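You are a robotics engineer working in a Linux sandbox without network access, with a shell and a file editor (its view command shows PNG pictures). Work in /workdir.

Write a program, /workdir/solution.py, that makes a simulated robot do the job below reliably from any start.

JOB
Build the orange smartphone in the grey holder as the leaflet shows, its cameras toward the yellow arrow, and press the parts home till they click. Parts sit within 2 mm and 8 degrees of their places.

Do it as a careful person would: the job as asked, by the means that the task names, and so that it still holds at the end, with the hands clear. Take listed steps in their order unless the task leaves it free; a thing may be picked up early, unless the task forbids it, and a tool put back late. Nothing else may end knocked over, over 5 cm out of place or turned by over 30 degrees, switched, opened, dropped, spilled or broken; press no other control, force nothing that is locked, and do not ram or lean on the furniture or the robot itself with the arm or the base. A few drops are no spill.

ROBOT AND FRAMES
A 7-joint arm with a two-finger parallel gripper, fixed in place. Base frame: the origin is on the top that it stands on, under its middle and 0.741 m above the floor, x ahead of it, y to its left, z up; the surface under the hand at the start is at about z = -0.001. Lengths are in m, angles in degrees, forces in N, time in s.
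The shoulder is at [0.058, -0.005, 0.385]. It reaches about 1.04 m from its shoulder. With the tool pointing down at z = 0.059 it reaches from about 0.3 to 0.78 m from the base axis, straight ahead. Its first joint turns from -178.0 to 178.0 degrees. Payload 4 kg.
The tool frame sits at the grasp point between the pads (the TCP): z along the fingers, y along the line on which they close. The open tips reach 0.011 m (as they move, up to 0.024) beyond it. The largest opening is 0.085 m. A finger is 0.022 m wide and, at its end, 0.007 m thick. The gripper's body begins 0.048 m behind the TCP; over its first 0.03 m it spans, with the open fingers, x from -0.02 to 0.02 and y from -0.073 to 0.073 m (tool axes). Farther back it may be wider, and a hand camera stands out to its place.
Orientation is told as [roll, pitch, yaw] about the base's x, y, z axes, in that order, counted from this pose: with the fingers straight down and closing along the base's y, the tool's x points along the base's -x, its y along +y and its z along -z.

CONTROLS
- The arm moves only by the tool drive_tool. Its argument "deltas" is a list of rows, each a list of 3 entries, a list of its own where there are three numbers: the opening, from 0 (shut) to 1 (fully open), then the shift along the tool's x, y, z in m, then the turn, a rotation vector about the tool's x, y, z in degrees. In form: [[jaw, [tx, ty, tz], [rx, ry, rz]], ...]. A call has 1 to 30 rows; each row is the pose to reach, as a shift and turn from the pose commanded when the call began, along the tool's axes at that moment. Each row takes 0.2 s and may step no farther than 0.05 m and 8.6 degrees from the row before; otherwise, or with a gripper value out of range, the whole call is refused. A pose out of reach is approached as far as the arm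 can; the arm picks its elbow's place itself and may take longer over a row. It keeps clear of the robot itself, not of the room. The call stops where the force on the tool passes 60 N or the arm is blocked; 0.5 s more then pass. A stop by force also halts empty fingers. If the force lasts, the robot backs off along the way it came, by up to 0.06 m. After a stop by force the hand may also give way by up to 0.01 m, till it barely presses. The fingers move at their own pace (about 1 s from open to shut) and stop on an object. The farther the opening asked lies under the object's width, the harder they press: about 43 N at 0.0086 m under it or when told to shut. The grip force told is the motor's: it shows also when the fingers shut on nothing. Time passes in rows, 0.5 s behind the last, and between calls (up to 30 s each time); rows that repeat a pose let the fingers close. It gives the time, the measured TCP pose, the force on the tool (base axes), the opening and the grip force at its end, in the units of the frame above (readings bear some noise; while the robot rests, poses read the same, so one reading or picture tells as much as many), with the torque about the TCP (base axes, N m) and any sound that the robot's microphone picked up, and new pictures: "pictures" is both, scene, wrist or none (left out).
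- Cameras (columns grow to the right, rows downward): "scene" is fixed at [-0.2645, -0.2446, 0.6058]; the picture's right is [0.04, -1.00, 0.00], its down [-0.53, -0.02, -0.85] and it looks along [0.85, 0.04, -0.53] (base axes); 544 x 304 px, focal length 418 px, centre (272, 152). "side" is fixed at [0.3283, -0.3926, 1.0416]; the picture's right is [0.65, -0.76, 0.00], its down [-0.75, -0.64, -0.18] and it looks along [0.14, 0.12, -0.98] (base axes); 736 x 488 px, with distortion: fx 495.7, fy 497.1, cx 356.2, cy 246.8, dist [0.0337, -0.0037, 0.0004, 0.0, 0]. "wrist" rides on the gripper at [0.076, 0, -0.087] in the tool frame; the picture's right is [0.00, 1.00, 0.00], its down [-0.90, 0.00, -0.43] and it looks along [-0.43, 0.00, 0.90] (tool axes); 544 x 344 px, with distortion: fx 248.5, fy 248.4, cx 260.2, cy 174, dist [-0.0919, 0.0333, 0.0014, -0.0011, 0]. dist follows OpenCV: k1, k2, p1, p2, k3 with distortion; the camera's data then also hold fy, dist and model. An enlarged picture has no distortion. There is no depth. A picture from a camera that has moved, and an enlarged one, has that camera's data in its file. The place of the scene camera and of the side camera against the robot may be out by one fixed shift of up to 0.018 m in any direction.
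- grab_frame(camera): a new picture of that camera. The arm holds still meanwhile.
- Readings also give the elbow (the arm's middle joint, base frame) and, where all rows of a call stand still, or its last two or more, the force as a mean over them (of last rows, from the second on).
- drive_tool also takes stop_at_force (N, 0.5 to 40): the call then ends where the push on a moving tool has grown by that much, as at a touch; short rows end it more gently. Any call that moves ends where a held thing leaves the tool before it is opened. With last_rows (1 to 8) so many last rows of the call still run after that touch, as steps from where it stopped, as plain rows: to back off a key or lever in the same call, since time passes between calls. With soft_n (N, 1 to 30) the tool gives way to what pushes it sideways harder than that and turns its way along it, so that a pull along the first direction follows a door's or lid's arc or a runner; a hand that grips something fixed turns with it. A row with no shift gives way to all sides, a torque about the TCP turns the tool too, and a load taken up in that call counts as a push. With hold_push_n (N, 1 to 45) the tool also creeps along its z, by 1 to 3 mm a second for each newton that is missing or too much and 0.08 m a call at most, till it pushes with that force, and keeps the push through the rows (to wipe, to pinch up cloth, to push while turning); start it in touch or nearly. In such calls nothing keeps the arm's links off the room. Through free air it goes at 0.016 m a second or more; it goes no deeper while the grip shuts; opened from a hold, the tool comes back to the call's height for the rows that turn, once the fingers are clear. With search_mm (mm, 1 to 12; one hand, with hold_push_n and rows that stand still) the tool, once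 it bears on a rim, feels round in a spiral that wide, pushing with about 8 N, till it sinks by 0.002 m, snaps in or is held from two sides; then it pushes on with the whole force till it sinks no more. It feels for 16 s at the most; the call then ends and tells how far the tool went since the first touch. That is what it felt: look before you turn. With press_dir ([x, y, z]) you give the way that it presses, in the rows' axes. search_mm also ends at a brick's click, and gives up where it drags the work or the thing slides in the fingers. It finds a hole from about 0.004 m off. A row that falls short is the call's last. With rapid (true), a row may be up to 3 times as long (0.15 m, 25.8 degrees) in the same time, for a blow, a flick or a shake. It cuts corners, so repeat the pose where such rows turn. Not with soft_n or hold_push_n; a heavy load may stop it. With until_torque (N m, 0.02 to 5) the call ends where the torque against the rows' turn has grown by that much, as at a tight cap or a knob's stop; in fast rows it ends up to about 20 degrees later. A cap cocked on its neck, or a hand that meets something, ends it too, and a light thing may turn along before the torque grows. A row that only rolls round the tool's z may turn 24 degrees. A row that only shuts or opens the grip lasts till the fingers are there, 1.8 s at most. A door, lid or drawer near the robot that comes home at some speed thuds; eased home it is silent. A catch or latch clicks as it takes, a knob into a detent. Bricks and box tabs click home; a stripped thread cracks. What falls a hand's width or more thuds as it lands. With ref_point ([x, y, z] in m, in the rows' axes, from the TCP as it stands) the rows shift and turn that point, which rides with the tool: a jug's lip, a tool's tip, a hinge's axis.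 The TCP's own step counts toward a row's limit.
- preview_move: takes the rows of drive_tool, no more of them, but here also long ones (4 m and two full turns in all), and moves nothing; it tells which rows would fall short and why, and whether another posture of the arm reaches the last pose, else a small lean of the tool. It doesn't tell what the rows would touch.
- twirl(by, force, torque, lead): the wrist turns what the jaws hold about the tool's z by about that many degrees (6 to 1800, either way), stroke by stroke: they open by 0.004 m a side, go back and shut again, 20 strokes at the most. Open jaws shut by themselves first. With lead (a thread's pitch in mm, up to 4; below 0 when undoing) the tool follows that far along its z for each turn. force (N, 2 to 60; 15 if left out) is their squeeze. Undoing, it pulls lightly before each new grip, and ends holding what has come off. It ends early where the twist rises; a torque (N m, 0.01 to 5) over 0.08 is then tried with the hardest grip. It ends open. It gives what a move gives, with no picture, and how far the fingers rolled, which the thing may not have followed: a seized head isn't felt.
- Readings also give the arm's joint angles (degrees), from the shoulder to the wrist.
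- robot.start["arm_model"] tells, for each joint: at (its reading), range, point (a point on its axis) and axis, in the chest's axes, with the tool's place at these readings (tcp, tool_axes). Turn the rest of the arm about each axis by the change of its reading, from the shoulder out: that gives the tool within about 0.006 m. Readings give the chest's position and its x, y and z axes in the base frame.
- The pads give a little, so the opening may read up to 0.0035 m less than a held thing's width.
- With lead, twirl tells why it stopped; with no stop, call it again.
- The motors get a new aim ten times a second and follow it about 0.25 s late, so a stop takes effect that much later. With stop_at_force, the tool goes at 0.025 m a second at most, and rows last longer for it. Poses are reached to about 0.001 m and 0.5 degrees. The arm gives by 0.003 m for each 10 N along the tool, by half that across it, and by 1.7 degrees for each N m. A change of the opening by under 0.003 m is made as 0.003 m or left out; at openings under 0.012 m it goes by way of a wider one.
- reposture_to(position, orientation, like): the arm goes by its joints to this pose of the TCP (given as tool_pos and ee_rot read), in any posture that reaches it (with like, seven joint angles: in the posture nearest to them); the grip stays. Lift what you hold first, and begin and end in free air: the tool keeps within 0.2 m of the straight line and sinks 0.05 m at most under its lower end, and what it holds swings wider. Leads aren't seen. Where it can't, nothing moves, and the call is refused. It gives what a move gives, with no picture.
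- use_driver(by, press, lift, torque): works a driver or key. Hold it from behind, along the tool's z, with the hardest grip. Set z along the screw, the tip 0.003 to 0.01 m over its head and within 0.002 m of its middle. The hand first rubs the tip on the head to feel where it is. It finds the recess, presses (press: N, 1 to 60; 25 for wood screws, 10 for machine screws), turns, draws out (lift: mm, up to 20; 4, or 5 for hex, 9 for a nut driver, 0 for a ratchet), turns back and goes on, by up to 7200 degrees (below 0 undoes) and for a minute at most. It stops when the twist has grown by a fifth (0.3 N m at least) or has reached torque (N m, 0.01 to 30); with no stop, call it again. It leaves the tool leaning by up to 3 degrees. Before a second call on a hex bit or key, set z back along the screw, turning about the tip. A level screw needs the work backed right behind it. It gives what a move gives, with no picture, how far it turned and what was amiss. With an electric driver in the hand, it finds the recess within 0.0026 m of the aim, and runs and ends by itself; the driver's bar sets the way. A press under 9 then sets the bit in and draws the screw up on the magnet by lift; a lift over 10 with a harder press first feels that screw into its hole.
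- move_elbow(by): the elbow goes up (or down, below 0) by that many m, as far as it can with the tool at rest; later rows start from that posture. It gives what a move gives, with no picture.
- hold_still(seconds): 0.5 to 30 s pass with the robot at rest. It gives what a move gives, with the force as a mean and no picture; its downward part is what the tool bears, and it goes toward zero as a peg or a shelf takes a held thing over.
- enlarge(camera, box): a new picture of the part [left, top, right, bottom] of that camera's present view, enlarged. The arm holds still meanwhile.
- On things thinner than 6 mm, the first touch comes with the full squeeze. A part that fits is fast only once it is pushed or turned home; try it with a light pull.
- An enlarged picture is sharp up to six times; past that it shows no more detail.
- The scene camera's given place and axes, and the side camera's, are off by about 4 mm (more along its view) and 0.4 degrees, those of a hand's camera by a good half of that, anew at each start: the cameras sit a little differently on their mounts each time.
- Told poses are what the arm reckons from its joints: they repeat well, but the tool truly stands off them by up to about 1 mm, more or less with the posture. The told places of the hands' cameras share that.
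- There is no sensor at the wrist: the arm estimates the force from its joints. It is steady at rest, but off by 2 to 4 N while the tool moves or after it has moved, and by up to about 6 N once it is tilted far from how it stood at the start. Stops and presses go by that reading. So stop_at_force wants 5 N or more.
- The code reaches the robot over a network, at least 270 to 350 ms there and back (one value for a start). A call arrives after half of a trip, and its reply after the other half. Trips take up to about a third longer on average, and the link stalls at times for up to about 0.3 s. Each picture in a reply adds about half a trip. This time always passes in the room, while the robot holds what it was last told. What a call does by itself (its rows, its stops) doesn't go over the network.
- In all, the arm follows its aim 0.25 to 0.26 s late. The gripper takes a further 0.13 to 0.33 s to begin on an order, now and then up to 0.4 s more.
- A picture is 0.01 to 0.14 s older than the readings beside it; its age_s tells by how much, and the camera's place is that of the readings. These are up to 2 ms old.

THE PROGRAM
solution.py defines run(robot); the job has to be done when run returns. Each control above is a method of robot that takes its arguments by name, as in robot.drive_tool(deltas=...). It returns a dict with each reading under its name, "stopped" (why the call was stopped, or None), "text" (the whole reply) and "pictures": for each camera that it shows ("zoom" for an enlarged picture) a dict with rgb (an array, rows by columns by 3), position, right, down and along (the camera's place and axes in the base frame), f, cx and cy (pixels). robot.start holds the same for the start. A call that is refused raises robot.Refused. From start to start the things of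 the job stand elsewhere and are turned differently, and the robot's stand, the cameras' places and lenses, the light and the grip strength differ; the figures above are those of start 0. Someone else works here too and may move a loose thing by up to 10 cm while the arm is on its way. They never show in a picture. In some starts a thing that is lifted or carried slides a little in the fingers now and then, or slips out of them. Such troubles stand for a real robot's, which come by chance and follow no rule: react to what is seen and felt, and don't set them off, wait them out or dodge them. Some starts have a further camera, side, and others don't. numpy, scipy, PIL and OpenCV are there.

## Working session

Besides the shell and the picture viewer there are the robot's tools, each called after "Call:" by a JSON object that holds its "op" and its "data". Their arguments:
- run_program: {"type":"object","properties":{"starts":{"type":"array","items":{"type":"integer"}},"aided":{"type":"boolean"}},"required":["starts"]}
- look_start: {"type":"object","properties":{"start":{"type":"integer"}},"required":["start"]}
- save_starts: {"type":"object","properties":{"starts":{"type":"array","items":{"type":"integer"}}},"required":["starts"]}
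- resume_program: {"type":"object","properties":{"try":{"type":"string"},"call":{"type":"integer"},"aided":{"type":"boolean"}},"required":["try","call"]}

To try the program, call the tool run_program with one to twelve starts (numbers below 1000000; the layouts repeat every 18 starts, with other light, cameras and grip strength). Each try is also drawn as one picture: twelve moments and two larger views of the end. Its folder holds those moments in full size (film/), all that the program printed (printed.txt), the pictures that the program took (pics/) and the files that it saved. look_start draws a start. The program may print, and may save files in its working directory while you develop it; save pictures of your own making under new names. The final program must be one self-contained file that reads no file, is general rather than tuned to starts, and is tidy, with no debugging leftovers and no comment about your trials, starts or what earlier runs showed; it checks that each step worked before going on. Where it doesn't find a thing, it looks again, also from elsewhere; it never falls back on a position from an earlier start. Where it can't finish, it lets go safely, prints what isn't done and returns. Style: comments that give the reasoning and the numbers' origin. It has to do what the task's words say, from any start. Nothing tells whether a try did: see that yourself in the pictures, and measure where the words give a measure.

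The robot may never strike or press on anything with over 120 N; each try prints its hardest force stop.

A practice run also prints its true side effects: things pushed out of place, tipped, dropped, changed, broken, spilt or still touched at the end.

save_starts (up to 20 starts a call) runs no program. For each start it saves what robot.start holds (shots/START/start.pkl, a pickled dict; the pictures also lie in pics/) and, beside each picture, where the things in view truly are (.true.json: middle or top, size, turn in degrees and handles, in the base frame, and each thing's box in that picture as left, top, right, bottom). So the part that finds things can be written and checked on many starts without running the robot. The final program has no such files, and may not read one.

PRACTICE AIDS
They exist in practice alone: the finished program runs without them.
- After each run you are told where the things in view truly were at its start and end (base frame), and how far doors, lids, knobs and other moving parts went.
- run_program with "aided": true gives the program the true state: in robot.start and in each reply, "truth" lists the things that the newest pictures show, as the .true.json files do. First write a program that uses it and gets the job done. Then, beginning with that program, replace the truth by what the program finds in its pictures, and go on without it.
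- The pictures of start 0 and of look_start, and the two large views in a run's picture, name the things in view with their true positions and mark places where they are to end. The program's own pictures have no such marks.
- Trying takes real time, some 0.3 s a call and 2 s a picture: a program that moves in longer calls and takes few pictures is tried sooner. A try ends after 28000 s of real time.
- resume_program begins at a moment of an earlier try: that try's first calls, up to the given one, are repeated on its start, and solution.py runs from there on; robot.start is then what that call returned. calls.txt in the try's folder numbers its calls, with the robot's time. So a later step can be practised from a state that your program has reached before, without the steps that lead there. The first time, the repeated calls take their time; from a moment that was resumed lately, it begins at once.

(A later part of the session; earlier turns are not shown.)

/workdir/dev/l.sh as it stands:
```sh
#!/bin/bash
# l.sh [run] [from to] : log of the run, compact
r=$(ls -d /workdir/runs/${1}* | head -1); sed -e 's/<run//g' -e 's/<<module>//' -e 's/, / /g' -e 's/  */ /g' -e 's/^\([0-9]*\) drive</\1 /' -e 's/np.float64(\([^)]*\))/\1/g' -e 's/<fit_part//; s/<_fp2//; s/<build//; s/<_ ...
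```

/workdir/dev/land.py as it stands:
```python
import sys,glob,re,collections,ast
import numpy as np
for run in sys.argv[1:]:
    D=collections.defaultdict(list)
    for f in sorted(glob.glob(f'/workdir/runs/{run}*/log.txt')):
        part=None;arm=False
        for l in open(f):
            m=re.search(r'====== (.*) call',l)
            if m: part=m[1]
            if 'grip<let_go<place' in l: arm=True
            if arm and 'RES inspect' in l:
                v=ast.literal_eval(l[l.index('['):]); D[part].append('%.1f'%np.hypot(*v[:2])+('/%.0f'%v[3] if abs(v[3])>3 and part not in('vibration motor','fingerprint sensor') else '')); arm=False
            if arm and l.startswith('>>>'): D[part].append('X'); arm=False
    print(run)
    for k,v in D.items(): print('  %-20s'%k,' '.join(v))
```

Call:
{"op": "run_program", "data": {"starts": [133,134,135,137,138,139,140,141,143,144,145,146], "aided": true}}

```text
start 133: the program ran to its end; ended at 1960 s after 990 calls; force stops 0; side effects: none; picture: runs/086_start133/film.png
truly, at the start (base frame, m): small phone frame middle [0.395, -0.196, 0.005], turned -54.0 degrees; phone earpiece middle [0.522, -0.065, 0.004], turned -54.0 degrees; headphone jack middle [0.469, 0.007, 0.005], turned -54.0 degrees; sim reader middle [0.396, -0.104, 0.004], turned -54.0 degrees; memory card reader middle [0.368, -0.067, 0.004], turned -54.0 degrees; vibration motor middle [0.351, -0.136, 0.004], turned -54.0 degrees; phone loudspeaker middle [0.597, -0.402, 0.005], turned -55.0 degrees; rear camera middle [0.55, -0.102, 0.005], turned -54.0 degrees; front camera middle [0.495, -0.028, 0.005], turned -54.0 degrees; small main board middle [0.491, -0.123, 0.004], turned -54.0 degrees; large shield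 middle [0.449, -0.067, 0.004], turned -54.0 degrees; small shield middle [0.419, -0.027, 0.004], turned -54.0 degrees; charging port board middle [0.288, -0.135, 0.005], turned -54.0 degrees; small phone battery middle [0.54, -0.451, 0.005], turned -55.0 degrees; wide board bracket middle [0.453, -0.343, -0.006], turned -25.0 degrees; narrow antenna bracket middle [0.733, -0.334, 0.002], turned -55.0 degrees
truly, at the end (base frame, m): small phone frame middle [0.592, -0.259, 0.018], turned -45.0 degrees; phone earpiece middle [0.628, -0.22, 0.02], turned -45.0 degrees; headphone jack middle [0.643, -0.239, 0.02], turned -45.0 degrees; sim reader middle [0.611, -0.269, 0.02], turned -44.0 degrees; memory card reader middle [0.596, -0.285, 0.02], turned -44.0 degrees; vibration motor middle [0.585, -0.296, 0.02], turned -44.0 degrees; phone loudspeaker middle [0.568, -0.305, 0.02], turned -45.0 degrees; rear camera middle [0.615, -0.21, 0.021], turned -42.0 degrees; front camera middle [0.638, -0.23, 0.02], turned -41.0 degrees; small main board middle [0.614, -0.236, 0.019], turned -44.0 degrees; large shield middle [0.607, -0.229, 0.022], turned -45.0 degrees; small shield middle [0.622, -0.244, 0.022], turned -44.0 degrees; charging port board middle [0.55, -0.287, 0.02], turned -46.0 degrees; small phone battery middle [0.58, -0.262, 0.02], turned -44.0 degrees; wide board bracket middle [0.614, -0.236, 0.022], turned -44.0 degrees; narrow antenna bracket middle [0.557, -0.294, 0.022], turned -45.0 degrees
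calls 990 real 1811 cpu 150

start 134: the program ran to its end; ended at 1598 s after 812 calls; force stops 0; side effects: none; picture: runs/086_start134/film.png
truly, at the start (base frame, m): small phone frame middle [0.378, -0.197, 0.004], turned -51.0 degrees; phone earpiece middle [0.5, -0.061, 0.004], turned -51.0 degrees; headphone jack middle [0.444, 0.009, 0.004], turned -51.0 degrees; sim reader middle [0.375, -0.105, 0.004], turned -51.0 degrees; memory card reader middle [0.346, -0.069, 0.004], turned -51.0 degrees; vibration motor middle [0.332, -0.139, 0.004], turned -51.0 degrees; phone loudspeaker middle [0.643, -0.361, 0.004], turned -33.0 degrees; rear camera middle [0.528, -0.097, 0.005], turned -51.0 degrees; front camera middle [0.471, -0.025, 0.004], turned -51.0 degrees; small main board middle [0.47, -0.12, 0.003], turned -51.0 degrees; large shield middle [0.427, -0.066, 0.004], turned -51.0 degrees; small shield middle [0.395, -0.027, 0.004], turned -51.0 degrees; charging port board middle [0.269, -0.14, 0.004], turned -51.0 degrees; small phone battery middle [0.607, -0.428, 0.004], turned -33.0 degrees; wide board bracket middle [0.616, -0.1, -0.007], turned -155.0 degrees; narrow antenna bracket middle [0.743, -0.248, 0.001], turned -33.0 degrees
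truly, at the end (base frame, m): small phone frame middle [0.609, -0.205, 0.017], turned -42.0 degrees; phone earpiece middle [0.642, -0.164, 0.019], turned -42.0 degrees; headphone jack middle [0.659, -0.182, 0.02], turned -42.0 degrees; sim reader middle [0.628, -0.215, 0.019], turned -42.0 degrees; memory card reader middle [0.614, -0.23, 0.019], turned -42.0 degrees; phone loudspeaker middle [0.586, -0.252, 0.02], turned -42.0 degrees; rear camera middle [0.629, -0.155, 0.02], turned -42.0 degrees; front camera middle [0.653, -0.173, 0.02], turned -42.0 degrees; small main board middle [0.63, -0.181, 0.019], turned -42.0 degrees; large shield middle [0.622, -0.174, 0.021], turned -42.0 degrees; small shield middle [0.638, -0.189, 0.021], turned -42.0 degrees; charging port board middle [0.567, -0.235, 0.02], turned -42.0 degrees; small phone battery middle [0.597, -0.208, 0.02], turned -42.0 degrees; wide board bracket middle [0.63, -0.181, 0.021], turned 138.0 degrees; narrow antenna bracket middle [0.576, -0.242, 0.021], turned -42.0 degrees; orange phone cover middle [0.609, -0.205, 0.022], turned -42.0 degrees
calls 812 real 1432 cpu 110

start 135: the program ran to its end; ended at 1749 s after 862 calls; force stops 0; side effects: none; picture: runs/086_start135/film.png
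truly, at the start (base frame, m): small phone frame middle [0.449, 0.057, 0.007], turned -137.0 degrees; phone earpiece middle [0.595, -0.053, 0.007], turned -137.0 degrees; headphone jack middle [0.66, 0.009, 0.007], turned -137.0 degrees; sim reader middle [0.541, 0.068, 0.007], turned -137.0 degrees; memory card reader middle [0.574, 0.1, 0.007], turned -137.0 degrees; vibration motor middle [0.503, 0.108, 0.007], turned -137.0 degrees; phone loudspeaker middle [0.254, -0.109, 0.007], turned -128.0 degrees; rear camera middle [0.561, -0.084, 0.008], turned -137.0 degrees; front camera middle [0.628, -0.021, 0.007], turned -137.0 degrees; small main board middle [0.533, -0.028, 0.007], turned -137.0 degrees; large shield middle [0.584, 0.02, 0.007], turned -137.0 degrees; small shield middle [0.62, 0.054, 0.007], turned -137.0 degrees; charging port board middle [0.496, 0.171, 0.007], turned -137.0 degrees; small phone battery middle [0.19, -0.069, 0.008], turned -128.0 degrees; wide board bracket middle [0.462, -0.058, 0.004], turned 90.0 degrees; narrow antenna bracket middle [0.359, -0.219, 0.004], turned -128.0 degrees
truly, at the end (base frame, m): small phone frame middle [0.385, -0.068, 0.02], turned -137.0 degrees; phone earpiece middle [0.423, -0.105, 0.022], turned -137.0 degrees; headphone jack middle [0.403, -0.12, 0.023], turned -136.0 degrees; sim reader middle [0.373, -0.087, 0.022], turned -136.0 degrees; memory card reader middle [0.359, -0.071, 0.022], turned -135.0 degrees; vibration motor middle [0.347, -0.059, 0.022], turned -135.0 degrees; phone loudspeaker middle [0.339, -0.042, 0.023], turned -136.0 degrees; rear camera middle [0.433, -0.093, 0.023], turned -137.0 degrees; front camera middle [0.413, -0.115, 0.023], turned -136.0 degrees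; small main board middle [0.407, -0.091, 0.022], turned -137.0 degrees; large shield middle [0.414, -0.084, 0.024], turned -137.0 degrees; small shield middle [0.398, -0.098, 0.024], turned -137.0 degrees; charging port board middle [0.358, -0.025, 0.023], turned -136.0 degrees; small phone battery middle [0.382, -0.056, 0.023], turned -137.0 degrees; wide board bracket middle [0.407, -0.091, 0.024], turned 43.0 degrees; narrow antenna bracket middle [0.351, -0.032, 0.024], turned -136.0 degrees
calls 862 real 1469 cpu 114

start 137: the program ran to its end; ended at 1802 s after 906 calls; force stops 0; side effects: none; picture: runs/086_start137/film.png
truly, at the start (base frame, m): small phone frame middle [0.187, -0.353, 0.003], turned -69.0 degrees; phone earpiece middle [0.345, -0.261, 0.003], turned -69.0 degrees; headphone jack middle [0.313, -0.177, 0.004], turned -69.0 degrees; sim reader middle [0.212, -0.264, 0.003], turned -69.0 degrees; memory card reader middle [0.196, -0.221, 0.003], turned -69.0 degrees; vibration motor middle [0.161, -0.283, 0.003], turned -69.0 degrees; phone loudspeaker middle [0.217, -0.581, 0.004], turned -89.0 degrees; rear camera middle [0.361, -0.304, 0.004], turned -69.0 degrees; front camera middle [0.328, -0.218, 0.003], turned -69.0 degrees; small main board middle [0.299, -0.308, 0.003], turned -69.0 degrees; large shield middle [0.274, -0.243, 0.003], turned -69.0 degrees; small shield middle [0.256, -0.196, 0.003], turned -69.0 degrees; charging port board middle [0.101, -0.266, 0.004], turned -69.0 degrees; small phone battery middle [0.142, -0.59, 0.004], turned -89.0 degrees; wide board bracket middle [0.34, -0.354, -0.005], turned 31.0 degrees; narrow antenna bracket middle [0.367, -0.599, 0.001], turned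 -89.0 degrees
truly, at the end (base frame, m): small phone frame middle [0.298, -0.474, 0.016], turned -90.0 degrees; phone earpiece middle [0.352, -0.471, 0.019], turned -90.0 degrees; headphone jack middle [0.349, -0.495, 0.019], turned -90.0 degrees; sim reader middle [0.305, -0.495, 0.018], turned -89.0 degrees; memory card reader middle [0.283, -0.495, 0.018], turned -90.0 degrees; vibration motor middle [0.267, -0.495, 0.019], turned -89.0 degrees; phone loudspeaker middle [0.248, -0.489, 0.019], turned -90.0 degrees; front camera middle [0.352, -0.485, 0.019], turned -90.0 degrees; small main board middle [0.33, -0.474, 0.018], turned -90.0 degrees; large shield middle [0.33, -0.463, 0.02], turned -90.0 degrees; small shield middle [0.33, -0.485, 0.02], turned -91.0 degrees; charging port board middle [0.248, -0.464, 0.019], turned -90.0 degrees; small phone battery middle [0.288, -0.467, 0.019], turned -89.0 degrees; narrow antenna bracket middle [0.249, -0.474, 0.02], turned -90.0 degrees; orange phone cover middle [0.298, -0.474, 0.021], turned -90.0 degrees; camera glass middle [0.349, -0.455, 0.026], turned -89.0 degrees
calls 906 real 1604 cpu 165

start 138: the program ran to its end; ended at 2013 s after 989 calls; force stops 0; side effects: none; picture: runs/086_start138/film.png
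truly, at the start (base frame, m): small phone frame middle [0.293, 0.1, 0.008], turned -136.0 degrees; phone earpiece middle [0.44, -0.008, 0.007], turned -136.0 degrees; headphone jack middle [0.505, 0.055, 0.008], turned -136.0 degrees; sim reader middle [0.384, 0.112, 0.007], turned -136.0 degrees; memory card reader middle [0.417, 0.145, 0.007], turned -136.0 degrees; vibration motor middle [0.346, 0.152, 0.007], turned -136.0 degrees; phone loudspeaker middle [0.213, -0.181, 0.008], turned -136.0 degrees; rear camera middle [0.408, -0.04, 0.008], turned -136.0 degrees; front camera middle [0.473, 0.024, 0.008], turned -136.0 degrees; small main board middle [0.378, 0.016, 0.007], turned -136.0 degrees; large shield middle [0.428, 0.065, 0.007], turned -136.0 degrees; small shield middle [0.464, 0.1, 0.007], turned -136.0 degrees; charging port board middle [0.338, 0.214, 0.008], turned -136.0 degrees; small phone battery middle [0.156, -0.132, 0.008], turned -136.0 degrees; wide board bracket middle [0.156, -0.385, 0.003], turned 175.0 degrees; narrow antenna bracket middle [0.302, -0.303, 0.005], turned -136.0 degrees
truly, at the end (base frame, m): small phone frame middle [0.331, -0.125, 0.021], turned -137.0 degrees; phone earpiece middle [0.369, -0.162, 0.023], turned -137.0 degrees; headphone jack middle [0.349, -0.177, 0.023], turned -137.0 degrees; sim reader middle [0.32, -0.143, 0.023], turned -137.0 degrees; memory card reader middle [0.305, -0.127, 0.023], turned -137.0 degrees; vibration motor middle [0.294, -0.115, 0.023], turned -137.0 degrees; phone loudspeaker middle [0.286, -0.098, 0.023], turned -137.0 degrees; rear camera middle [0.379, -0.15, 0.024], turned -137.0 degrees; front camera middle [0.359, -0.172, 0.023], turned -136.0 degrees;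 small main board middle [0.353, -0.148, 0.022], turned -138.0 degrees; large shield middle [0.361, -0.141, 0.025], turned -138.0 degrees; small shield middle [0.345, -0.155, 0.025], turned -137.0 degrees; charging port board middle [0.305, -0.081, 0.023], turned -137.0 degrees; small phone battery middle [0.329, -0.113, 0.023], turned -137.0 degrees; wide board bracket middle [0.353, -0.148, 0.025], turned 43.0 degrees; narrow antenna bracket middle [0.298, -0.089, 0.025], turned -138.0 degrees
calls 989 real 1676 cpu 175

start 139: the program ran to its end; ended at 1576 s after 781 calls; force stops 0; side effects: none; picture: runs/086_start139/film.png
truly, at the start (base frame, m): small phone frame middle [0.378, 0.108, 0.006], turned -112.0 degrees; phone earpiece middle [0.556, 0.069, 0.005], turned -112.0 degrees; headphone jack middle [0.59, 0.152, 0.006], turned -112.0 degrees; sim reader middle [0.457, 0.156, 0.005], turned -112.0 degrees; memory card reader middle [0.474, 0.199, 0.005], turned -112.0 degrees; vibration motor middle [0.406, 0.176, 0.005], turned -112.0 degrees; phone loudspeaker middle [0.289, -0.111, 0.006], turned -125.0 degrees; rear camera middle [0.539, 0.026, 0.006], turned -112.0 degrees; front camera middle [0.573, 0.111, 0.006], turned -112.0 degrees; small main board middle [0.49, 0.065, 0.005], turned -112.0 degrees; large shield middle [0.516, 0.13, 0.005], turned -112.0 degrees; small shield middle [0.535, 0.176, 0.005], turned -112.0 degrees; charging port board middle [0.373, 0.23, 0.006], turned -112.0 degrees; small phone battery middle [0.224, -0.074, 0.006], turned -125.0 degrees; wide board bracket middle [0.301, -0.327, -0.005], turned 101.0 degrees; narrow antenna bracket middle [0.4, -0.214, 0.003], turned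 -125.0 degrees
truly, at the end (base frame, m): small phone frame middle [0.374, -0.039, 0.019], turned -126.0 degrees; phone earpiece middle [0.418, -0.068, 0.021], turned -127.0 degrees; headphone jack middle [0.401, -0.086, 0.021], turned -126.0 degrees; sim reader middle [0.366, -0.06, 0.021], turned -127.0 degrees; memory card reader middle [0.348, -0.047, 0.021], turned -126.0 degrees; phone loudspeaker middle [0.324, -0.022, 0.021], turned -126.0 degrees; rear camera middle [0.426, -0.054, 0.022], turned -126.0 degrees; small main board middle [0.399, -0.058, 0.021], turned -126.0 degrees; large shield middle [0.405, -0.049, 0.023], turned -126.0 degrees; small shield middle [0.393, -0.067, 0.023], turned -126.0 degrees; charging port board middle [0.339, -0.001, 0.021], turned -126.0 degrees; small phone battery middle [0.369, -0.028, 0.022], turned -126.0 degrees; wide board bracket middle [0.399, -0.058, 0.023], turned 54.0 degrees; narrow antenna bracket middle [0.334, -0.01, 0.023], turned -126.0 degrees; orange phone cover middle [0.374, -0.039, 0.023], turned -126.0 degrees; camera glass middle [0.426, -0.055, 0.028], turned -126.0 degrees
calls 781 real 1357 cpu 112

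start 140: the program ran to its end; ended at 2089 s after 1035 calls; force stops 0; side effects: none; picture: runs/086_start140/film.png
truly, at the start (base frame, m): small phone frame middle [0.363, 0.162, 0.006], turned -136.0 degrees; phone earpiece middle [0.509, 0.053, 0.005], turned -136.0 degrees; headphone jack middle [0.574, 0.116, 0.006], turned -136.0 degrees; sim reader middle [0.454, 0.174, 0.005], turned -136.0 degrees; memory card reader middle [0.487, 0.206, 0.005], turned -136.0 degrees; vibration motor middle [0.416, 0.213, 0.005], turned -136.0 degrees; phone loudspeaker middle [0.252, -0.123, 0.006], turned -136.0 degrees; rear camera middle [0.476, 0.021, 0.006], turned -136.0 degrees; front camera middle [0.543, 0.085, 0.006], turned -136.0 degrees; small main board middle [0.448, 0.077, 0.005], turned -136.0 degrees; large shield middle [0.498, 0.125, 0.005], turned -136.0 degrees; small shield middle [0.534, 0.16, 0.005], turned -136.0 degrees; charging port board middle [0.409, 0.276, 0.006], turned -136.0 degrees; small phone battery middle [0.195, -0.074, 0.006], turned -136.0 degrees; wide board bracket middle [0.162, 0.08, -0.005], turned -120.0 degrees; narrow antenna bracket middle [0.34, -0.247, 0.003], turned -136.0 degrees
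truly, at the end (base frame, m): small phone frame middle [0.36, -0.035, 0.019], turned -133.0 degrees; phone earpiece middle [0.4, -0.07, 0.021], turned -133.0 degrees; sim reader middle [0.35, -0.055, 0.021], turned -134.0 degrees; memory card reader middle [0.334, -0.04, 0.021], turned -133.0 degrees; phone loudspeaker middle [0.313, -0.012, 0.021], turned -132.0 degrees; rear camera middle [0.41, -0.057, 0.022], turned -134.0 degrees; small main board middle [0.383, -0.057, 0.021], turned -134.0 degrees; large shield middle [0.39, -0.049, 0.023], turned -133.0 degrees; small shield middle [0.375, -0.065, 0.023], turned -134.0 degrees; charging port board middle [0.331, 0.007, 0.021], turned -133.0 degrees; small phone battery middle [0.357, -0.023, 0.022], turned -133.0 degrees; wide board bracket middle [0.383, -0.057, 0.023], turned -133.0 degrees; narrow antenna bracket middle [0.324, -0.001, 0.023], turned -133.0 degrees; orange phone cover middle [0.36, -0.035, 0.023], turned -133.0 degrees; camera glass middle [0.41, -0.057, 0.028], turned -134.0 degrees; fingerprint sensor middle [0.379, -0.053, 0.028], turned -132.0 degrees
calls 1035 real 1717 cpu 144

start 141: the program ran to its end; ended at 1715 s after 880 calls; force stops 0; side effects: none; picture: runs/086_start141/film.png
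truly, at the start (base frame, m): small phone frame middle [0.348, 0.265, 0.004], turned -116.0 degrees; phone earpiece middle [0.523, 0.213, 0.004], turned -116.0 degrees; headphone jack middle [0.563, 0.294, 0.004], turned -116.0 degrees; sim reader middle [0.43, 0.307, 0.004], turned -116.0 degrees; memory card reader middle [0.45, 0.349, 0.004], turned -116.0 degrees; vibration motor middle [0.381, 0.332, 0.004], turned -116.0 degrees; phone loudspeaker middle [0.271, -0.003, 0.004], turned -121.0 degrees; rear camera middle [0.503, 0.172, 0.005], turned -116.0 degrees; front camera middle [0.543, 0.254, 0.004], turned -116.0 degrees; small main board middle [0.457, 0.214, 0.004], turned -116.0 degrees; large shield middle [0.488, 0.277, 0.004], turned -116.0 degrees; small shield middle [0.51, 0.322, 0.004], turned -116.0 degrees; charging port board middle [0.353, 0.388, 0.004], turned -116.0 degrees; small phone battery middle [0.204, 0.03, 0.005], turned -121.0 degrees; wide board bracket middle [0.28, -0.215, -0.002], turned 92.0 degrees; narrow antenna bracket middle [0.388, -0.1, 0.001], turned -121.0 degrees
truly, at the end (base frame, m): small phone frame middle [0.384, 0.074, 0.017], turned -121.0 degrees; phone earpiece middle [0.43, 0.049, 0.019], turned -121.0 degrees; headphone jack middle [0.415, 0.03, 0.02], turned -121.0 degrees; sim reader middle [0.378, 0.053, 0.019], turned -121.0 degrees; memory card reader middle [0.359, 0.064, 0.019], turned -121.0 degrees; vibration motor middle [0.346, 0.072, 0.019], turned -120.0 degrees; phone loudspeaker middle [0.333, 0.087, 0.02], turned -121.0 degrees; rear camera middle [0.437, 0.063, 0.02], turned -122.0 degrees; front camera middle [0.423, 0.037, 0.02], turned -121.0 degrees; small main board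 middle [0.411, 0.058, 0.019], turned -121.0 degrees; large shield middle [0.416, 0.067, 0.021], turned -120.0 degrees; small shield middle [0.405, 0.049, 0.021], turned -121.0 degrees; charging port board middle [0.346, 0.109, 0.02], turned -120.0 degrees; small phone battery middle [0.378, 0.085, 0.02], turned -121.0 degrees; wide board bracket middle [0.411, 0.058, 0.021], turned 59.0 degrees; narrow antenna bracket middle [0.341, 0.1, 0.021], turned -121.0 degrees
calls 880 real 1531 cpu 137

start 143: the program ran to its end; ended at 1715 s after 906 calls; force stops 0; side effects: none; picture: runs/086_start143/film.png
truly, at the start (base frame, m): small phone frame middle [0.424, 0.04, 0.005], turned -37.0 degrees; phone earpiece middle [0.509, 0.202, 0.005], turned -37.0 degrees; headphone jack middle [0.437, 0.256, 0.005], turned -37.0 degrees; sim reader middle [0.399, 0.129, 0.005], turned -37.0 degrees; memory card reader middle [0.362, 0.157, 0.005], turned -37.0 degrees; vibration motor middle [0.365, 0.085, 0.005], turned -37.0 degrees; phone loudspeaker middle [0.628, -0.124, 0.005], turned -31.0 degrees; rear camera middle [0.546, 0.174, 0.006], turned -37.0 degrees; front camera middle [0.472, 0.23, 0.005], turned -37.0 degrees; small main board middle [0.495, 0.137, 0.004], turned -37.0 degrees; large shield middle [0.439, 0.179, 0.005], turned -37.0 degrees; small shield middle [0.4, 0.21, 0.005], turned -37.0 degrees; charging port board middle [0.305, 0.068, 0.005], turned -37.0 degrees; small phone battery middle [0.596, -0.192, 0.005], turned -31.0 degrees; wide board bracket middle [0.742, -0.055, -0.002], turned -85.0 degrees; narrow antenna bracket middle [0.724, -0.006, 0.002], turned -31.0 degrees
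truly, at the end (base frame, m): small phone frame middle [0.576, 0.004, 0.018], turned -33.0 degrees; phone earpiece middle [0.603, 0.05, 0.02], turned -33.0 degrees; headphone jack middle [0.622, 0.034, 0.021], turned -33.0 degrees; sim reader middle [0.596, -0.002, 0.02], turned -33.0 degrees; memory card reader middle [0.584, -0.021, 0.02], turned -34.0 degrees; vibration motor middle [0.576, -0.034, 0.02], turned -33.0 degrees; phone loudspeaker middle [0.561, -0.046, 0.021], turned -33.0 degrees; rear camera middle [0.589, 0.057, 0.021], turned -36.0 degrees; front camera middle [0.615, 0.042, 0.021], turned -30.0 degrees; small main board middle [0.593, 0.031, 0.02], turned -33.0 degrees; large shield middle [0.584, 0.036, 0.022], turned -34.0 degrees; small shield middle [0.602, 0.025, 0.022], turned -33.0 degrees; charging port board middle [0.539, -0.032, 0.021], turned -33.0 degrees; small phone battery middle [0.565, -0.001, 0.021], turned -33.0 degrees; wide board bracket middle [0.593, 0.031, 0.022], turned -33.0 degrees; narrow antenna bracket middle [0.549, -0.037, 0.022], turned -34.0 degrees
calls 906 real 1560 cpu 125

start 144: the program ran to its end; ended at 1731 s after 884 calls; force stops 0; side effects: none; picture: runs/086_start144/film.png
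truly, at the start (base frame, m): small phone frame middle [0.416, -0.206, 0.006], turned -24.0 degrees; phone earpiece middle [0.461, -0.029, 0.006], turned -24.0 degrees; headphone jack middle [0.379, 0.008, 0.006], turned -24.0 degrees; sim reader middle [0.37, -0.125, 0.006], turned -24.0 degrees; memory card reader middle [0.328, -0.107, 0.006], turned -24.0 degrees; vibration motor middle [0.348, -0.176, 0.006], turned -24.0 degrees; phone loudspeaker middle [0.58, -0.348, 0.006], turned -55.0 degrees; rear camera middle [0.503, -0.047, 0.007], turned -24.0 degrees; front camera middle [0.419, -0.01, 0.006], turned -24.0 degrees; small main board middle [0.462, -0.095, 0.006], turned -24.0 degrees; large shield middle [0.398, -0.067, 0.006], turned -24.0 degrees; small shield middle [0.353, -0.046, 0.006], turned -24.0 degrees; charging port board middle [0.293, -0.206, 0.006], turned -24.0 degrees; small phone battery middle [0.522, -0.396, 0.007], turned -55.0 degrees; wide board bracket middle [0.625, -0.423, -0.002], turned -17.0 degrees; narrow antenna bracket middle [0.716, -0.28, 0.003], turned -55.0 degrees
truly, at the end (base frame, m): small phone frame middle [0.592, -0.197, 0.019], turned -50.0 degrees; phone earpiece middle [0.631, -0.161, 0.021], turned -50.0 degrees; headphone jack middle [0.644, -0.181, 0.022], turned -50.0 degrees; sim reader middle [0.61, -0.209, 0.021], turned -49.0 degrees; memory card reader middle [0.593, -0.223, 0.021], turned -48.0 degrees; vibration motor middle [0.581, -0.234, 0.021], turned -57.0 degrees; phone loudspeaker middle [0.564, -0.241, 0.022], turned -49.0 degrees; rear camera middle [0.619, -0.15, 0.022], turned -49.0 degrees; front camera middle [0.64, -0.172, 0.022], turned -49.0 degrees; small main board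 middle [0.616, -0.177, 0.021], turned -50.0 degrees; large shield middle [0.609, -0.169, 0.023], turned -50.0 degrees; small shield middle [0.623, -0.185, 0.023], turned -50.0 degrees; charging port board middle [0.547, -0.221, 0.022], turned -48.0 degrees; small phone battery middle [0.58, -0.199, 0.022], turned -49.0 degrees; wide board bracket middle [0.616, -0.177, 0.024], turned -49.0 degrees; narrow antenna bracket middle [0.554, -0.229, 0.023], turned -50.0 degrees
calls 884 real 1543 cpu 138

start 145: the program ran to its end; ended at 1919 s after 954 calls; force stops 0; side effects: none; picture: runs/086_start145/film.png
truly, at the start (base frame, m): small phone frame middle [0.408, -0.133, 0.004], turned -44.0 degrees; phone earpiece middle [0.511, 0.017, 0.004], turned -44.0 degrees; headphone jack middle [0.446, 0.08, 0.004], turned -44.0 degrees; sim reader middle [0.392, -0.042, 0.004], turned -44.0 degrees; memory card reader middle [0.359, -0.01, 0.004], turned -44.0 degrees; vibration motor middle [0.354, -0.082, 0.004], turned -44.0 degrees; phone loudspeaker middle [0.5, -0.407, 0.004], turned -60.0 degrees; rear camera middle [0.544, -0.014, 0.005], turned -44.0 degrees; front camera middle [0.478, 0.049, 0.004], turned -44.0 degrees; small main board middle [0.489, -0.045, 0.003], turned -44.0 degrees; large shield middle [0.439, 0.003, 0.003], turned -44.0 degrees; small shield middle [0.403, 0.038, 0.003], turned -44.0 degrees; charging port board middle [0.292, -0.092, 0.004], turned -44.0 degrees; small phone battery middle [0.439, -0.45, 0.004], turned -60.0 degrees; wide board bracket middle [0.411, -0.304, -0.007], turned 153.0 degrees; narrow antenna bracket middle [0.64, -0.35, 0.001], turned -60.0 degrees
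truly, at the end (base frame, m): small phone frame middle [0.525, -0.227, 0.017], turned -56.0 degrees; phone earpiece middle [0.568, -0.196, 0.019], turned -56.0 degrees; headphone jack middle [0.579, -0.218, 0.02], turned -56.0 degrees; sim reader middle [0.541, -0.242, 0.019], turned -56.0 degrees; memory card reader middle [0.523, -0.254, 0.019], turned -56.0 degrees; vibration motor middle [0.51, -0.263, 0.019], turned -56.0 degrees; phone loudspeaker middle [0.491, -0.268, 0.02], turned -56.0 degrees; rear camera middle [0.558, -0.184, 0.02], turned -60.0 degrees; front camera middle [0.576, -0.208, 0.02], turned -55.0 degrees; small main board middle [0.551, -0.21, 0.019], turned -57.0 degrees; large shield middle [0.546, -0.201, 0.021], turned -57.0 degrees; small shield middle [0.557, -0.219, 0.021], turned -56.0 degrees; charging port board middle [0.478, -0.246, 0.02], turned -56.0 degrees; small phone battery middle [0.513, -0.228, 0.02], turned -57.0 degrees; wide board bracket middle [0.551, -0.21, 0.021], turned 124.0 degrees; narrow antenna bracket middle [0.484, -0.255, 0.021], turned -56.0 degrees
calls 954 real 1761 cpu 169

start 146: the program ran to its end; ended at 1804 s after 934 calls; force stops 0; side effects: none; picture: runs/086_start146/film.png
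truly, at the start (base frame, m): small phone frame middle [0.473, 0.1, 0.011], turned 3.0 degrees; phone earpiece middle [0.434, 0.278, 0.011], turned 3.0 degrees; headphone jack middle [0.344, 0.273, 0.012], turned 3.0 degrees; sim reader middle [0.397, 0.151, 0.011], turned 3.0 degrees; memory card reader middle [0.351, 0.148, 0.011], turned 3.0 degrees; vibration motor middle [0.399, 0.096, 0.011], turned 3.0 degrees; phone loudspeaker middle [0.706, 0.151, 0.012], turned -16.0 degrees; rear camera middle [0.48, 0.28, 0.012], turned 3.0 degrees; front camera middle [0.388, 0.275, 0.012], turned 3.0 degrees; small main board middle [0.465, 0.219, 0.011], turned 3.0 degrees; large shield middle [0.395, 0.216, 0.011], turned 3.0 degrees; small shield middle [0.345, 0.213, 0.011], turned 3.0 degrees; charging port board middle [0.364, 0.044, 0.012], turned 3.0 degrees; small phone battery middle [0.692, 0.077, 0.012], turned -16.0 degrees; wide board bracket middle [0.686, 0.257, 0.008], turned 145.0 degrees; narrow antenna bracket middle [0.768, 0.289, 0.009], turned -16.0 degrees
truly, at the end (base frame, m): small phone frame middle [0.606, 0.19, 0.024], turned -11.0 degrees; phone earpiece middle [0.614, 0.242, 0.027], turned -11.0 degrees; headphone jack middle [0.637, 0.235, 0.027], turned -11.0 degrees; sim reader middle [0.628, 0.192, 0.027], turned -11.0 degrees; memory card reader middle [0.623, 0.17, 0.027], turned -11.0 degrees; vibration motor middle [0.62, 0.154, 0.027], turned -11.0 degrees; phone loudspeaker middle [0.612, 0.138, 0.027], turned -11.0 degrees; rear camera middle [0.598, 0.244, 0.028], turned -13.0 degrees; front camera middle [0.628, 0.24, 0.027], turned -12.0 degrees; small main board middle [0.612, 0.221, 0.026], turned -11.0 degrees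; large shield middle [0.602, 0.223, 0.028], turned -10.0 degrees; small shield middle [0.623, 0.219, 0.028], turned -11.0 degrees; charging port board middle [0.586, 0.143, 0.027], turned -11.0 degrees; small phone battery middle [0.598, 0.181, 0.027], turned -11.0 degrees; wide board bracket middle [0.612, 0.221, 0.029], turned 170.0 degrees; narrow antenna bracket middle [0.597, 0.141, 0.029], turned -11.0 degrees
calls 934 real 1611 cpu 138
```

```bash
cd /workdir; grep -h VERDICT runs/086*/log.txt; python3 dev/s.py 086 -q | grep -E '!|NUDGE|pop|start' | sed 's/ SURVEY.*//; s/.*The phone is built. !/BUILT /' | cut -c1-330; python3 dev/land.py 086
```

```text
   # RES true end VERDICT [('orange cover', None), ('fingerprint sensor', None), ('camera glass', None)]
   # RES true end VERDICT [('orange cover', None), ('fingerprint sensor', None), ('camera glass', None)]
   # RES true end VERDICT [('orange cover', None), ('fingerprint sensor', None), ('camera glass', None)]
   # RES true end VERDICT [('orange cover', None), ('fingerprint sensor', None), ('camera glass', None)]
   # RES true end VERDICT [('orange cover', None), ('fingerprint sensor', None), ('camera glass', None)]
   # RES true end VERDICT [('orange cover', None), ('fingerprint sensor', None), ('camera glass', None)]
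   # RES true end VERDICT [('orange cover', None), ('fingerprint sensor', None), ('camera glass', None)]
   # RES true end VERDICT [('orange cover', None), ('fingerprint sensor', None), ('camera glass', None)]
   # RES true end VERDICT [('orange cover', None), ('fingerprint sensor', None), ('camera glass', None)]
   # RES true end VERDICT [('orange cover', None), ('fingerprint sensor', None), ('camera glass', None)]
   # RES true end VERDICT [('orange cover', None), ('fingerprint sensor', None), ('camera glass', None)]
   # RES true end VERDICT [('orange cover', None), ('fingerprint sensor', None), ('camera glass', None)]
086_start133
562 wide brac: (y-90) !fingers missed wide bracket
573 wide brac: (y-90) !wide bracket is not where it was
628 narrow br: (y180 s15 L4) !arm stopped in row 1: held thing left tool; comman
641 narrow br: (y90 s3 L-12) [-.2 .5 -0] z-0.2 snap@26 ~1.1 [.1 -.3 0] z-1.8 [.5 -.3 0] z-1.7 [.5 -.1 0] z-1.9 [.4 .1 -0] z-1.7 [.3 .2 2] z-1.7 !T 740 rear came BAD (0.4, 1.6, 3, 1) !T 741 rear came ok (0.4, -0.4, 3, 0)
757 orange co: (y90) [.1 .4 -1] z-0.4 z-0.1 NUDGE [-.1 .9 -1] z-0.3 NUDGE [.1 .1 -1] z-0.3 NUDGE [.2 .1 -1] z-0.1 z-0.2 NUDGE [.1 .3 -1] !orange cover does not go home as it lies
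876 orange co: (y90) [.1 .9 1] z-0.3 NUDGE [-.3 .1 -0] z-0.4 snap@17
BUILT calls 990 real 1811 cpu 150
086_start134
598 narrow br: (y-90 L4) [.2 .7 1] z0.0 NUDGE [.2 .1 0] z0.0 snap@14 [.2 -.2 0] z-1.3 [.0 .5 0] z-1.5 [-.1 -.4 0] z-1.4 ~0.9 [-.6 .3 -0] z-1.4 [.5 .4 0] z-1.4
BUILT calls 812 real 1432 cpu 110
086_start135
454 small shi: (y-90 s3 d1) !T 479 sim reade BAD (0.4, -0.4, 1, 9) !T 481 sim reade ok (0.1, 0.6, 0, 0) [.0 .2 -0] z-0.1 snap@13
633 narrow br: (y-90 d2) [.6 .2 4] z-0.1 NUDGE [-.2 .3 0] z-0.2 snap@14 ~0.8 [.4 .1 0] z-1.8 [.3 .4 1] z-1.6 [.4 -.5 0] z-1.6 ~1.1 [-.2 .3 0] z-1.7 ~0.9 [.3 .6 0] z-1.8
BUILT calls 862 real 1469 cpu 114
086_start137
154 headphone: (y90) [.3 -.5 0] z0.3 z0.0 NUDGE ~0.8 [-.2 -.2 -0] z-1.5
373 sim reade: (y90) !arm stopped in row 7: held thing left tool; comman
384 sim reade: S@389 (y-90 s-6) !sim reader is not where it was
794 orange co: (y90) ~1.1 [-.2 -1.1 0] z0.2 NUDGE [.4 -.7 0] z0.0 snap@15
BUILT calls 906 real 1604 cpu 165
086_start138
769 fingerpri: (y-90) !fingerprint sensor does not sit in fingers
795 fingerpri: (y90) !fingerprint sensor does not sit in fingers
818 fingerpri: (y0) !fingerprint sensor does not sit in fingers
833 fingerpri: (y90) !fingerprint sensor does not sit in fingers
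846 fingerpri:
885 fingerpri: S@889 [1.4 -7.8 1] z-0.5 NUDGE [.2 -4.0 0] z-0.6 NUDGE [.1 -3.6 0] z-0.4 NUDGE [.2 -3.5 0] !fingerprint sensor does not go home as it lies
915 fingerpri: (y0) back@917 (y0 aside'tip0') !fingers missed fingerprint sensor
925 fingerpri: (y90) !fingerprint sensor does not sit in fingers
BUILT calls 989 real 1676 cpu 175
086_start139
228 rear came: (y180) [1.1 .0 -0] z-0.5 NUDGE ~1.1 [-.6 -.2 -1] z-0.3 snap@12
BUILT calls 781 real 1357 cpu 112
086_start140
143 frame: (y90) !arm does not get to its aim
149 frame: (y90) !arm does not get to its aim
155 frame: (y90) !arm does not get to its aim
163 frame: (y90) !arm does not get to its aim
171 frame: (y90) !arm does not get to its aim
179 frame: (y90) !arm does not get to its aim
187 frame: (y90) !arm does not get to its aim
195 frame: (y90) !arm does not get to its aim
203 frame: (y90) !arm does not get to its aim
211 frame: (y90) !arm does not get to its aim
219 frame: (y90) !arm does not get to its aim
227 frame: (y90) !arm does not get to its aim
235 frame: (y90) !arm does not get to its aim
243 frame: (y90) !arm does not get to its aim
924 orange co: (y-90) !orange cover is not where it was
BUILT calls 1035 real 1717 cpu 144
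086_start141
BUILT calls 880 real 1531 cpu 137
086_start143
434 loudspeak: (y180) [-.7 -.1 -3] z0.8 NUDGE [.1 -.3 0] z-1.5
593 battery: (y-90) [-.3 .5 -1] z-0.1 snap@8 pop@-4 z0.0 NUDGE [-.2 -.1 1] z-0.1 snap@11
686 narrow br: (y-90) [-.3 .6 -1] z0.0 snap@23 [.2 -.0 0] z-1.6 [.5 .6 0] z-0.7 NUDGE ~0.7 [-.1 -.4 0] z-1.3 [.1 -.3 -0] z-1.4 [-.5 -.0 0] z-1.5 [.2 .2 -0] z-1.5
777 orange co: SWING S@788 (y-90 s44 L12) [-.6 .3 1] z0.0 NUDGE [-.1 -.0 -0] z0.1 snap@22
BUILT calls 906 real 1560 cpu 125
086_start144
328 charging : (y-90 d1) ~0.8 [-.9 -2.6 -3] z0.2 NUDGE ~0.7 [.1 .2 -10] z-0.1 NUDGE [.1 -.2 -6] z0.2 NUDGE [.0 -.1 2] z-0.0 snap@21
524 battery: (y-90 s-8) ~0.9 [.0 .0 -1] z-0.1 snap@19 pop@-2 z-0.2 NUDGE [-.0 -.3 0] z-0.2 snap@16
578 wide brac: (y-90) tilt5@580 (y180 s8 aside'tip5') tilt4@584 (y-90 L-4 aside'tip-5') tilt5@586 !arm stopped in row 5: held thing left tool; comman
597 wide brac: S@602 (y-90) tilt5@604 (y-90 aside'tip0') tilt5@608 (y-90 aside'tip0') !fingers missed wide bracket
619 wide brac: (y-90 aside'tip0') !wide bracket is not where it was
BUILT calls 884 real 1543 cpu 138
086_start145
630 narrow br: (y-90) !arm stopped in row 10: held thing left tool; comma
762 orange co: (y-90 d1) slide1.2 [.1 .6 -1] z0.1 NUDGE [.3 -.3 -1] z0.1 NUDGE [-.1 -.3 -1] z0.0 NUDGE [.3 .0 -1] z0.0 NUDGE [-.1 .2 -1] !orange cover does not go home as it lies
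BUILT calls 954 real 1761 cpu 169
086_start146
589 battery: (y90) [.1 .1 1] z-0.4 snap@9 pop@-2 z-0.2 NUDGE [-.0 .0 -0] z-0.3 snap@8
709 narrow br: (y180 s15 L8 d5) ~0.7 [.2 .5 4] z-0.1 NUDGE [.2 .0 -0] z-0.2 snap@22 [.5 -.2 -0] z-1.5 [.2 -.0 0] z-1.7 [.6 -.4 0] z-1.7 ~1.1 [-.3 .3 -2] z-1.6 ~0.9 [.4 .2 0] z-1.7
BUILT calls 934 real 1611 cpu 138
086
  frame                0.7 0.7 0.2 1.1 0.3 0.1 0.8 0.4 0.5 0.8 0.3 0.9
  headphone jack       0.1 0.5 0.3 0.6 0.3 0.4 0.3 0.1 0.3 0.1 0.3 0.3
  earpiece             0.3 0.1 0.3 0.2 0.2 0.1 0.2 0.5 0.2 0.1 0.3 0.1
  front camera         0.4/4 0.3 0.3 0.3 0.1 0.3 0.4 0.2 0.2/3 0.2 0.3 0.1
  rear camera          0.3 0.0 0.3 0.5 0.2 1.1 0.5 0.2 0.2/-3 0.3 0.4/-4 0.3
  vibration motor      0.3 0.2 0.5 0.2 0.2 0.1 0.4 0.5 0.2 0.2 0.3 0.5
  memory card reader   0.1 0.2 0.1 0.4 0.1 0.2 0.3 0.4 0.4 0.0 0.2 0.1
  sim reader           0.3 0.5 0.3 0.0 0.2 0.1 0.1 0.3 0.3 0.3 0.2 0.4
  charging port board  0.4 0.1 0.3 0.2 0.1 0.3 0.2 0.3 0.2 2.8 0.1 0.1
  loudspeaker          0.1 0.6 0.4 0.7 0.5 0.3 0.5 0.1 0.7 0.4 0.6 0.3
  main board           0.1 0.1 0.1 0.3 0.4 0.2 0.3 0.2 0.6 0.4 0.2 0.3
  small shield         0.4 0.1 0.2 0.3 0.3 0.2 0.2 0.2 0.4 0.3 0.3 0.3
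  large shield         0.3 0.2 0.2 0.2 0.4 0.2 0.3 0.5 0.2 0.1 0.2 0.1
  battery              0.4 0.3 0.4 0.2 0.3 0.4 0.3 0.5 0.6 0.0 0.3 0.2
  wide bracket         0.4 0.4 0.3 0.4 0.2 0.3 0.2 0.2 0.2 0.1 0.6 0.1
  narrow bracket       0.5 0.7 0.6/4 0.3 0.5 0.3 0.7 0.2 0.6 0.4 0.8 0.5/4
  orange cover         0.4 1.0 0.7 0.4 1.2 0.4 0.7 0.8 0.4 0.6 0.5 0.6 0.4 0.3
  fingerprint sensor   0.5 0.5 0.3 0.5 0.3 0.4 0.5 0.7 0.2 0.3 0.1
  camera glass         0.4 0.4 0.1 0.2 0.3 0.2 0.1 0.5 0.2 0.3 0.4 0.6
```

```bash
cd /workdir && cat dev/q.sh; dev/q.sh 086_start140 140 162 | cut -c1-260; echo ...; dev/q.sh 086_start140 243 262 | cut -c1-260
```

```text
#!/bin/bash
# q.sh RUN_startN from to [width]: terse log
/workdir/dev/l.sh $1 $2 $3 | sed 's/<[a-z_0-9<]*//; s/ t [0-9.]* / /; s/ \[[-0-9]* [-0-9]* [-0-9]* [-0-9 ]*\]//; s/ {box.*//; s/{stop_at_force: [0-9.]*}//' | grep -v "# fit\|# spot" | cut -c1-${4:-150}
140 reposture_to reposture REFUSED it found no way there; nothing moved
141 follow 20 [-144.5 134.4 360.1] [-0.4 -0.2 14.8] F [-0.1 -0.4 -0.7] o 0.0 31.7 {out of reach approached as f
142 follow 20 [-144.5 134.4 360.0] [-0.4 -0.2 14.8] F [-0.1 -0.4 -0.8] o 0.0 31.5 {out of reach approached as f
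143 follow 20 [-144.5 134.4 360.0] [-0.4 -0.2 14.8] F [-0.1 -0.5 -0.8] o 0.0 31.4 {out of reach approached as f
>>> the arm does not get to its aim; looking elsewhere
 # RES survey 143 missing [] cpu 56
 # RES ====== frame call 143 real 377
 # RES plan frame 0 [362.39 161.54 3.06 -136.16 0.0] (w 59 yaw 90 shift 0.0 lean 0 foot 0 turn 0 doubts 0)
144 follow 28 [-146.2 135.9 360.2] [-0.4 -0.2 14.8] F [0.1 -1.4 0.2] o 55.4 0.1 {out of reach approached as f
145 reposture_to reposture REFUSED it found no way there; nothing moved
146 follow 18 [-146.2 135.9 360.2] [-0.4 -0.2 14.8] F [0.1 -1.5 0.2] o 85.0 0.0 {out of reach approached as f
147 follow 18 [-146.2 135.9 360.2] [-0.4 -0.2 14.8] F [0.1 -1.4 0.2] o 85.0 0.0 {out of reach approached as f
148 follow 18 [-146.2 135.9 360.2] [-0.4 -0.2 14.8] F [0.1 -1.4 0.1] o 85.0 0.0 {out of reach approached as f
>>> the arm does not get to its aim
149 follow 4 [-146.1 135.4 372.2] [-0.4 -0.2 14.8] F [-0.6 0.5 -0.4] o 85.0 0.1 
 # RES ====== frame call 149 real 381
 # RES plan frame 0 [362.39 161.54 3.06 -136.16 0.0] (w 59 yaw 90 shift 0.0 lean 0 foot 0 turn 0 doubts 0)
150 follow 28 [-145.3 136.2 372.3] [-0.4 -0.2 14.8] F [-1.0 0.0 0.1] o 85.0 0.0 {out of reach approached as f
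151 reposture_to reposture REFUSED it found no way there; nothing moved
152 follow 18 [-145.3 136.1 372.3] [-0.4 -0.2 14.8] F [-1.0 0.0 0.1] o 85.0 0.0 {out of reach approached as f
153 follow 18 [-145.3 136.1 372.3] [-0.4 -0.2 14.8] F [-1.1 0.0 0.1] o 85.0 0.1 {out of reach approached as f
154 follow 18 [-145.3 136.1 372.3] [-0.4 -0.2 14.8] F [-1.0 0.0 0.2] o 85.0 0.0 {out of reach approached as f
>>> the arm does not get to its aim
155 follow 4 [-145.0 136.2 383.7] [-0.4 -0.2 14.8] F [-0.3 0.5 0.5] o 85.0 0.2 
 # RES ====== frame call 155 real 386
 # RES plan frame 0 [362.39 161.54 3.06 -136.16 0.0] (w 59 yaw 90 shift 0.0 lean 0 foot 0 turn 0 doubts 0)
156 follow 28 [-144.9 136.2 383.6] [-0.5 -0.2 14.8] F [0.0 0.4 0.6] o 85.0 0.1 {out of reach approached as fa
157 reposture_to reposture REFUSED it found no way there; nothing moved
158 follow 18 [-145.0 136.2 383.6] [-0.5 -0.2 14.8] F [0.0 0.4 0.7] o 85.0 0.1 {out of reach approached as fa
159 follow 18 [-145.0 136.2 383.6] [-0.5 -0.2 14.8] F [0.0 0.5 0.7] o 85.0 0.1 {out of reach approached as fa
160 follow 18 [-145.0 136.2 383.6] [-0.5 -0.2 14.8] F [0.0 0.5 0.7] o 85.0 0.2 {out of reach approached as fa
>>> the arm does not get to its aim
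161 follow 4 [-145.0 136.2 383.6] [-0.5 -0.2 14.8] F [0.0 0.5 0.6] o 85.0 0.0 {out of reach approached as far as the arm can: "row 1 (row 1: 
162 follow 4 [-145.0 136.2 383.6] [-0.5 -0.2 14.8] F [0.0 0.5 0.7] o 85.0 0.1 {out of reach approached as far as the arm can: "row 1 (row 1: 
...
243 follow 4 [-145.0 136.2 383.6] [-0.5 -0.2 14.8] F [-0.2 0.2 0.3] o 85.0 0.1 {out of reach approached as far as the arm can: "row 1 (row 1:
 # RES ====== frame call 243 real 441
 # RES plan frame 0 [362.39 161.54 3.06 -136.16 0.0] (w 59 yaw 90 shift 0.0 lean 0 foot 0 turn 0 doubts 0)
244 follow 28 [-145.0 136.2 383.6] [-0.5 -0.2 14.8] F [-0.3 0.2 0.3] o 85.0 0.1 {out of reach approached as f
245 reposture_to reposture REFUSED it found no way there; nothing moved
246 follow 18 [-145.0 136.2 383.6] [-0.5 -0.2 14.8] F [-0.3 0.3 0.3] o 85.0 0.0 {out of reach approached as f
247 follow 18 [-145.0 136.2 383.6] [-0.5 -0.2 14.8] F [-0.3 0.2 0.3] o 85.0 0.1 {out of reach approached as f
248 follow 18 [-145.0 136.2 383.6] [-0.5 -0.2 14.8] F [-0.2 0.3 0.3] o 85.0 0.1 {out of reach approached as f
>>> the arm does not get to its aim
249 follow 4 [-145.0 136.2 383.6] [-0.5 -0.2 14.8] F [-0.2 0.3 0.4] o 85.0 0.0 {out of reach approached as far as the arm can: "row 1 (row 1:
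250 follow 4 [-145.0 136.2 383.6] [-0.5 -0.2 14.8] F [-0.3 0.4 0.4] o 85.0 0.1 {out of reach approached as far as the arm can: "row 1 (row 1:
251 follow 4 [-145.0 136.2 383.6] [-0.5 -0.2 14.8] F [-0.3 0.3 0.4] o 85.0 0.0 {out of reach approached as far as the arm can: "row 1 (row 1:
 # RES ====== frame call 251 real 446
 # RES plan frame 0 [362.39 161.54 3.06 -136.16 0.0] (w 59 yaw 90 shift 0.0 lean 0 foot 0 turn 0 doubts 0)
252 follow 28 [-145.0 136.2 383.6] [-0.5 -0.2 14.8] F [-0.3 0.3 0.4] o 85.0 0.1 {out of reach approached as f
253 reposture 0 [362.7 161.0 359.8] [-0.2 -0.2 -46.4] F [-1.4 -0.2 0.2] o 85.0 0.0 
254 follow 11 [361.9 163.6 65.4] [0.1 0.0 -45.9] F [-0.5 -0.1 0.0] o 85.0 0.0 
255 look
 # readings 255 [(0.95 0 [362.43 161.76 3.25 -136.02 0.24]) (0.95 0 [362.43 161.76 3.25 -136.02 0.24])]
 # RES examine 255 0 [362.41 161.79 3.36 -136.02 0.0]
 # RES plan frame 0 [362.41 161.79 3.36 -136.02 0.0] (w 59 yaw 90 shift 0.0 lean 0 foot 0 turn 0 doubts 0)
256 follow 7 [362.4 161.5 24.6] [0.1 0.0 -45.9] F [-0.6 0.1 1.2] o 64.4 0.0 
257 touch 22  [362.9 162.4 14.5] [0.1 0.0 -45.9] F [-0.2 1.2 0.7] o 64.4 0.1 row 15 
258 jog 8 [362.1 162.1 21.2] [0.1 0.0 -45.9] F [-0.5 0.1 0.7] o 64.4 0.2 
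259 grip 1 [362.1 162.1 21.2] [0.1 0.0 -45.9] F [-0.5 0.2 0.7] o 60.5 0.1 
260 grip 1 [362.2 162.1 21.4] [0.2 0.0 -45.9] F [-0.8 0.4 1.2] o 58.9 40.1 
261 look
 # RES hold 261 [0.23 0.67 0.11] [-0.2 -0.34 -0.06] o 58.9
 # RES slide 261 [-0.5 -0.2 0. ]
262 pick 9 [362.6 161.5 64.7] [0.1 0.0 -45.9] F [0.1 0.6 -2.1] o 58.9 40.3 
```

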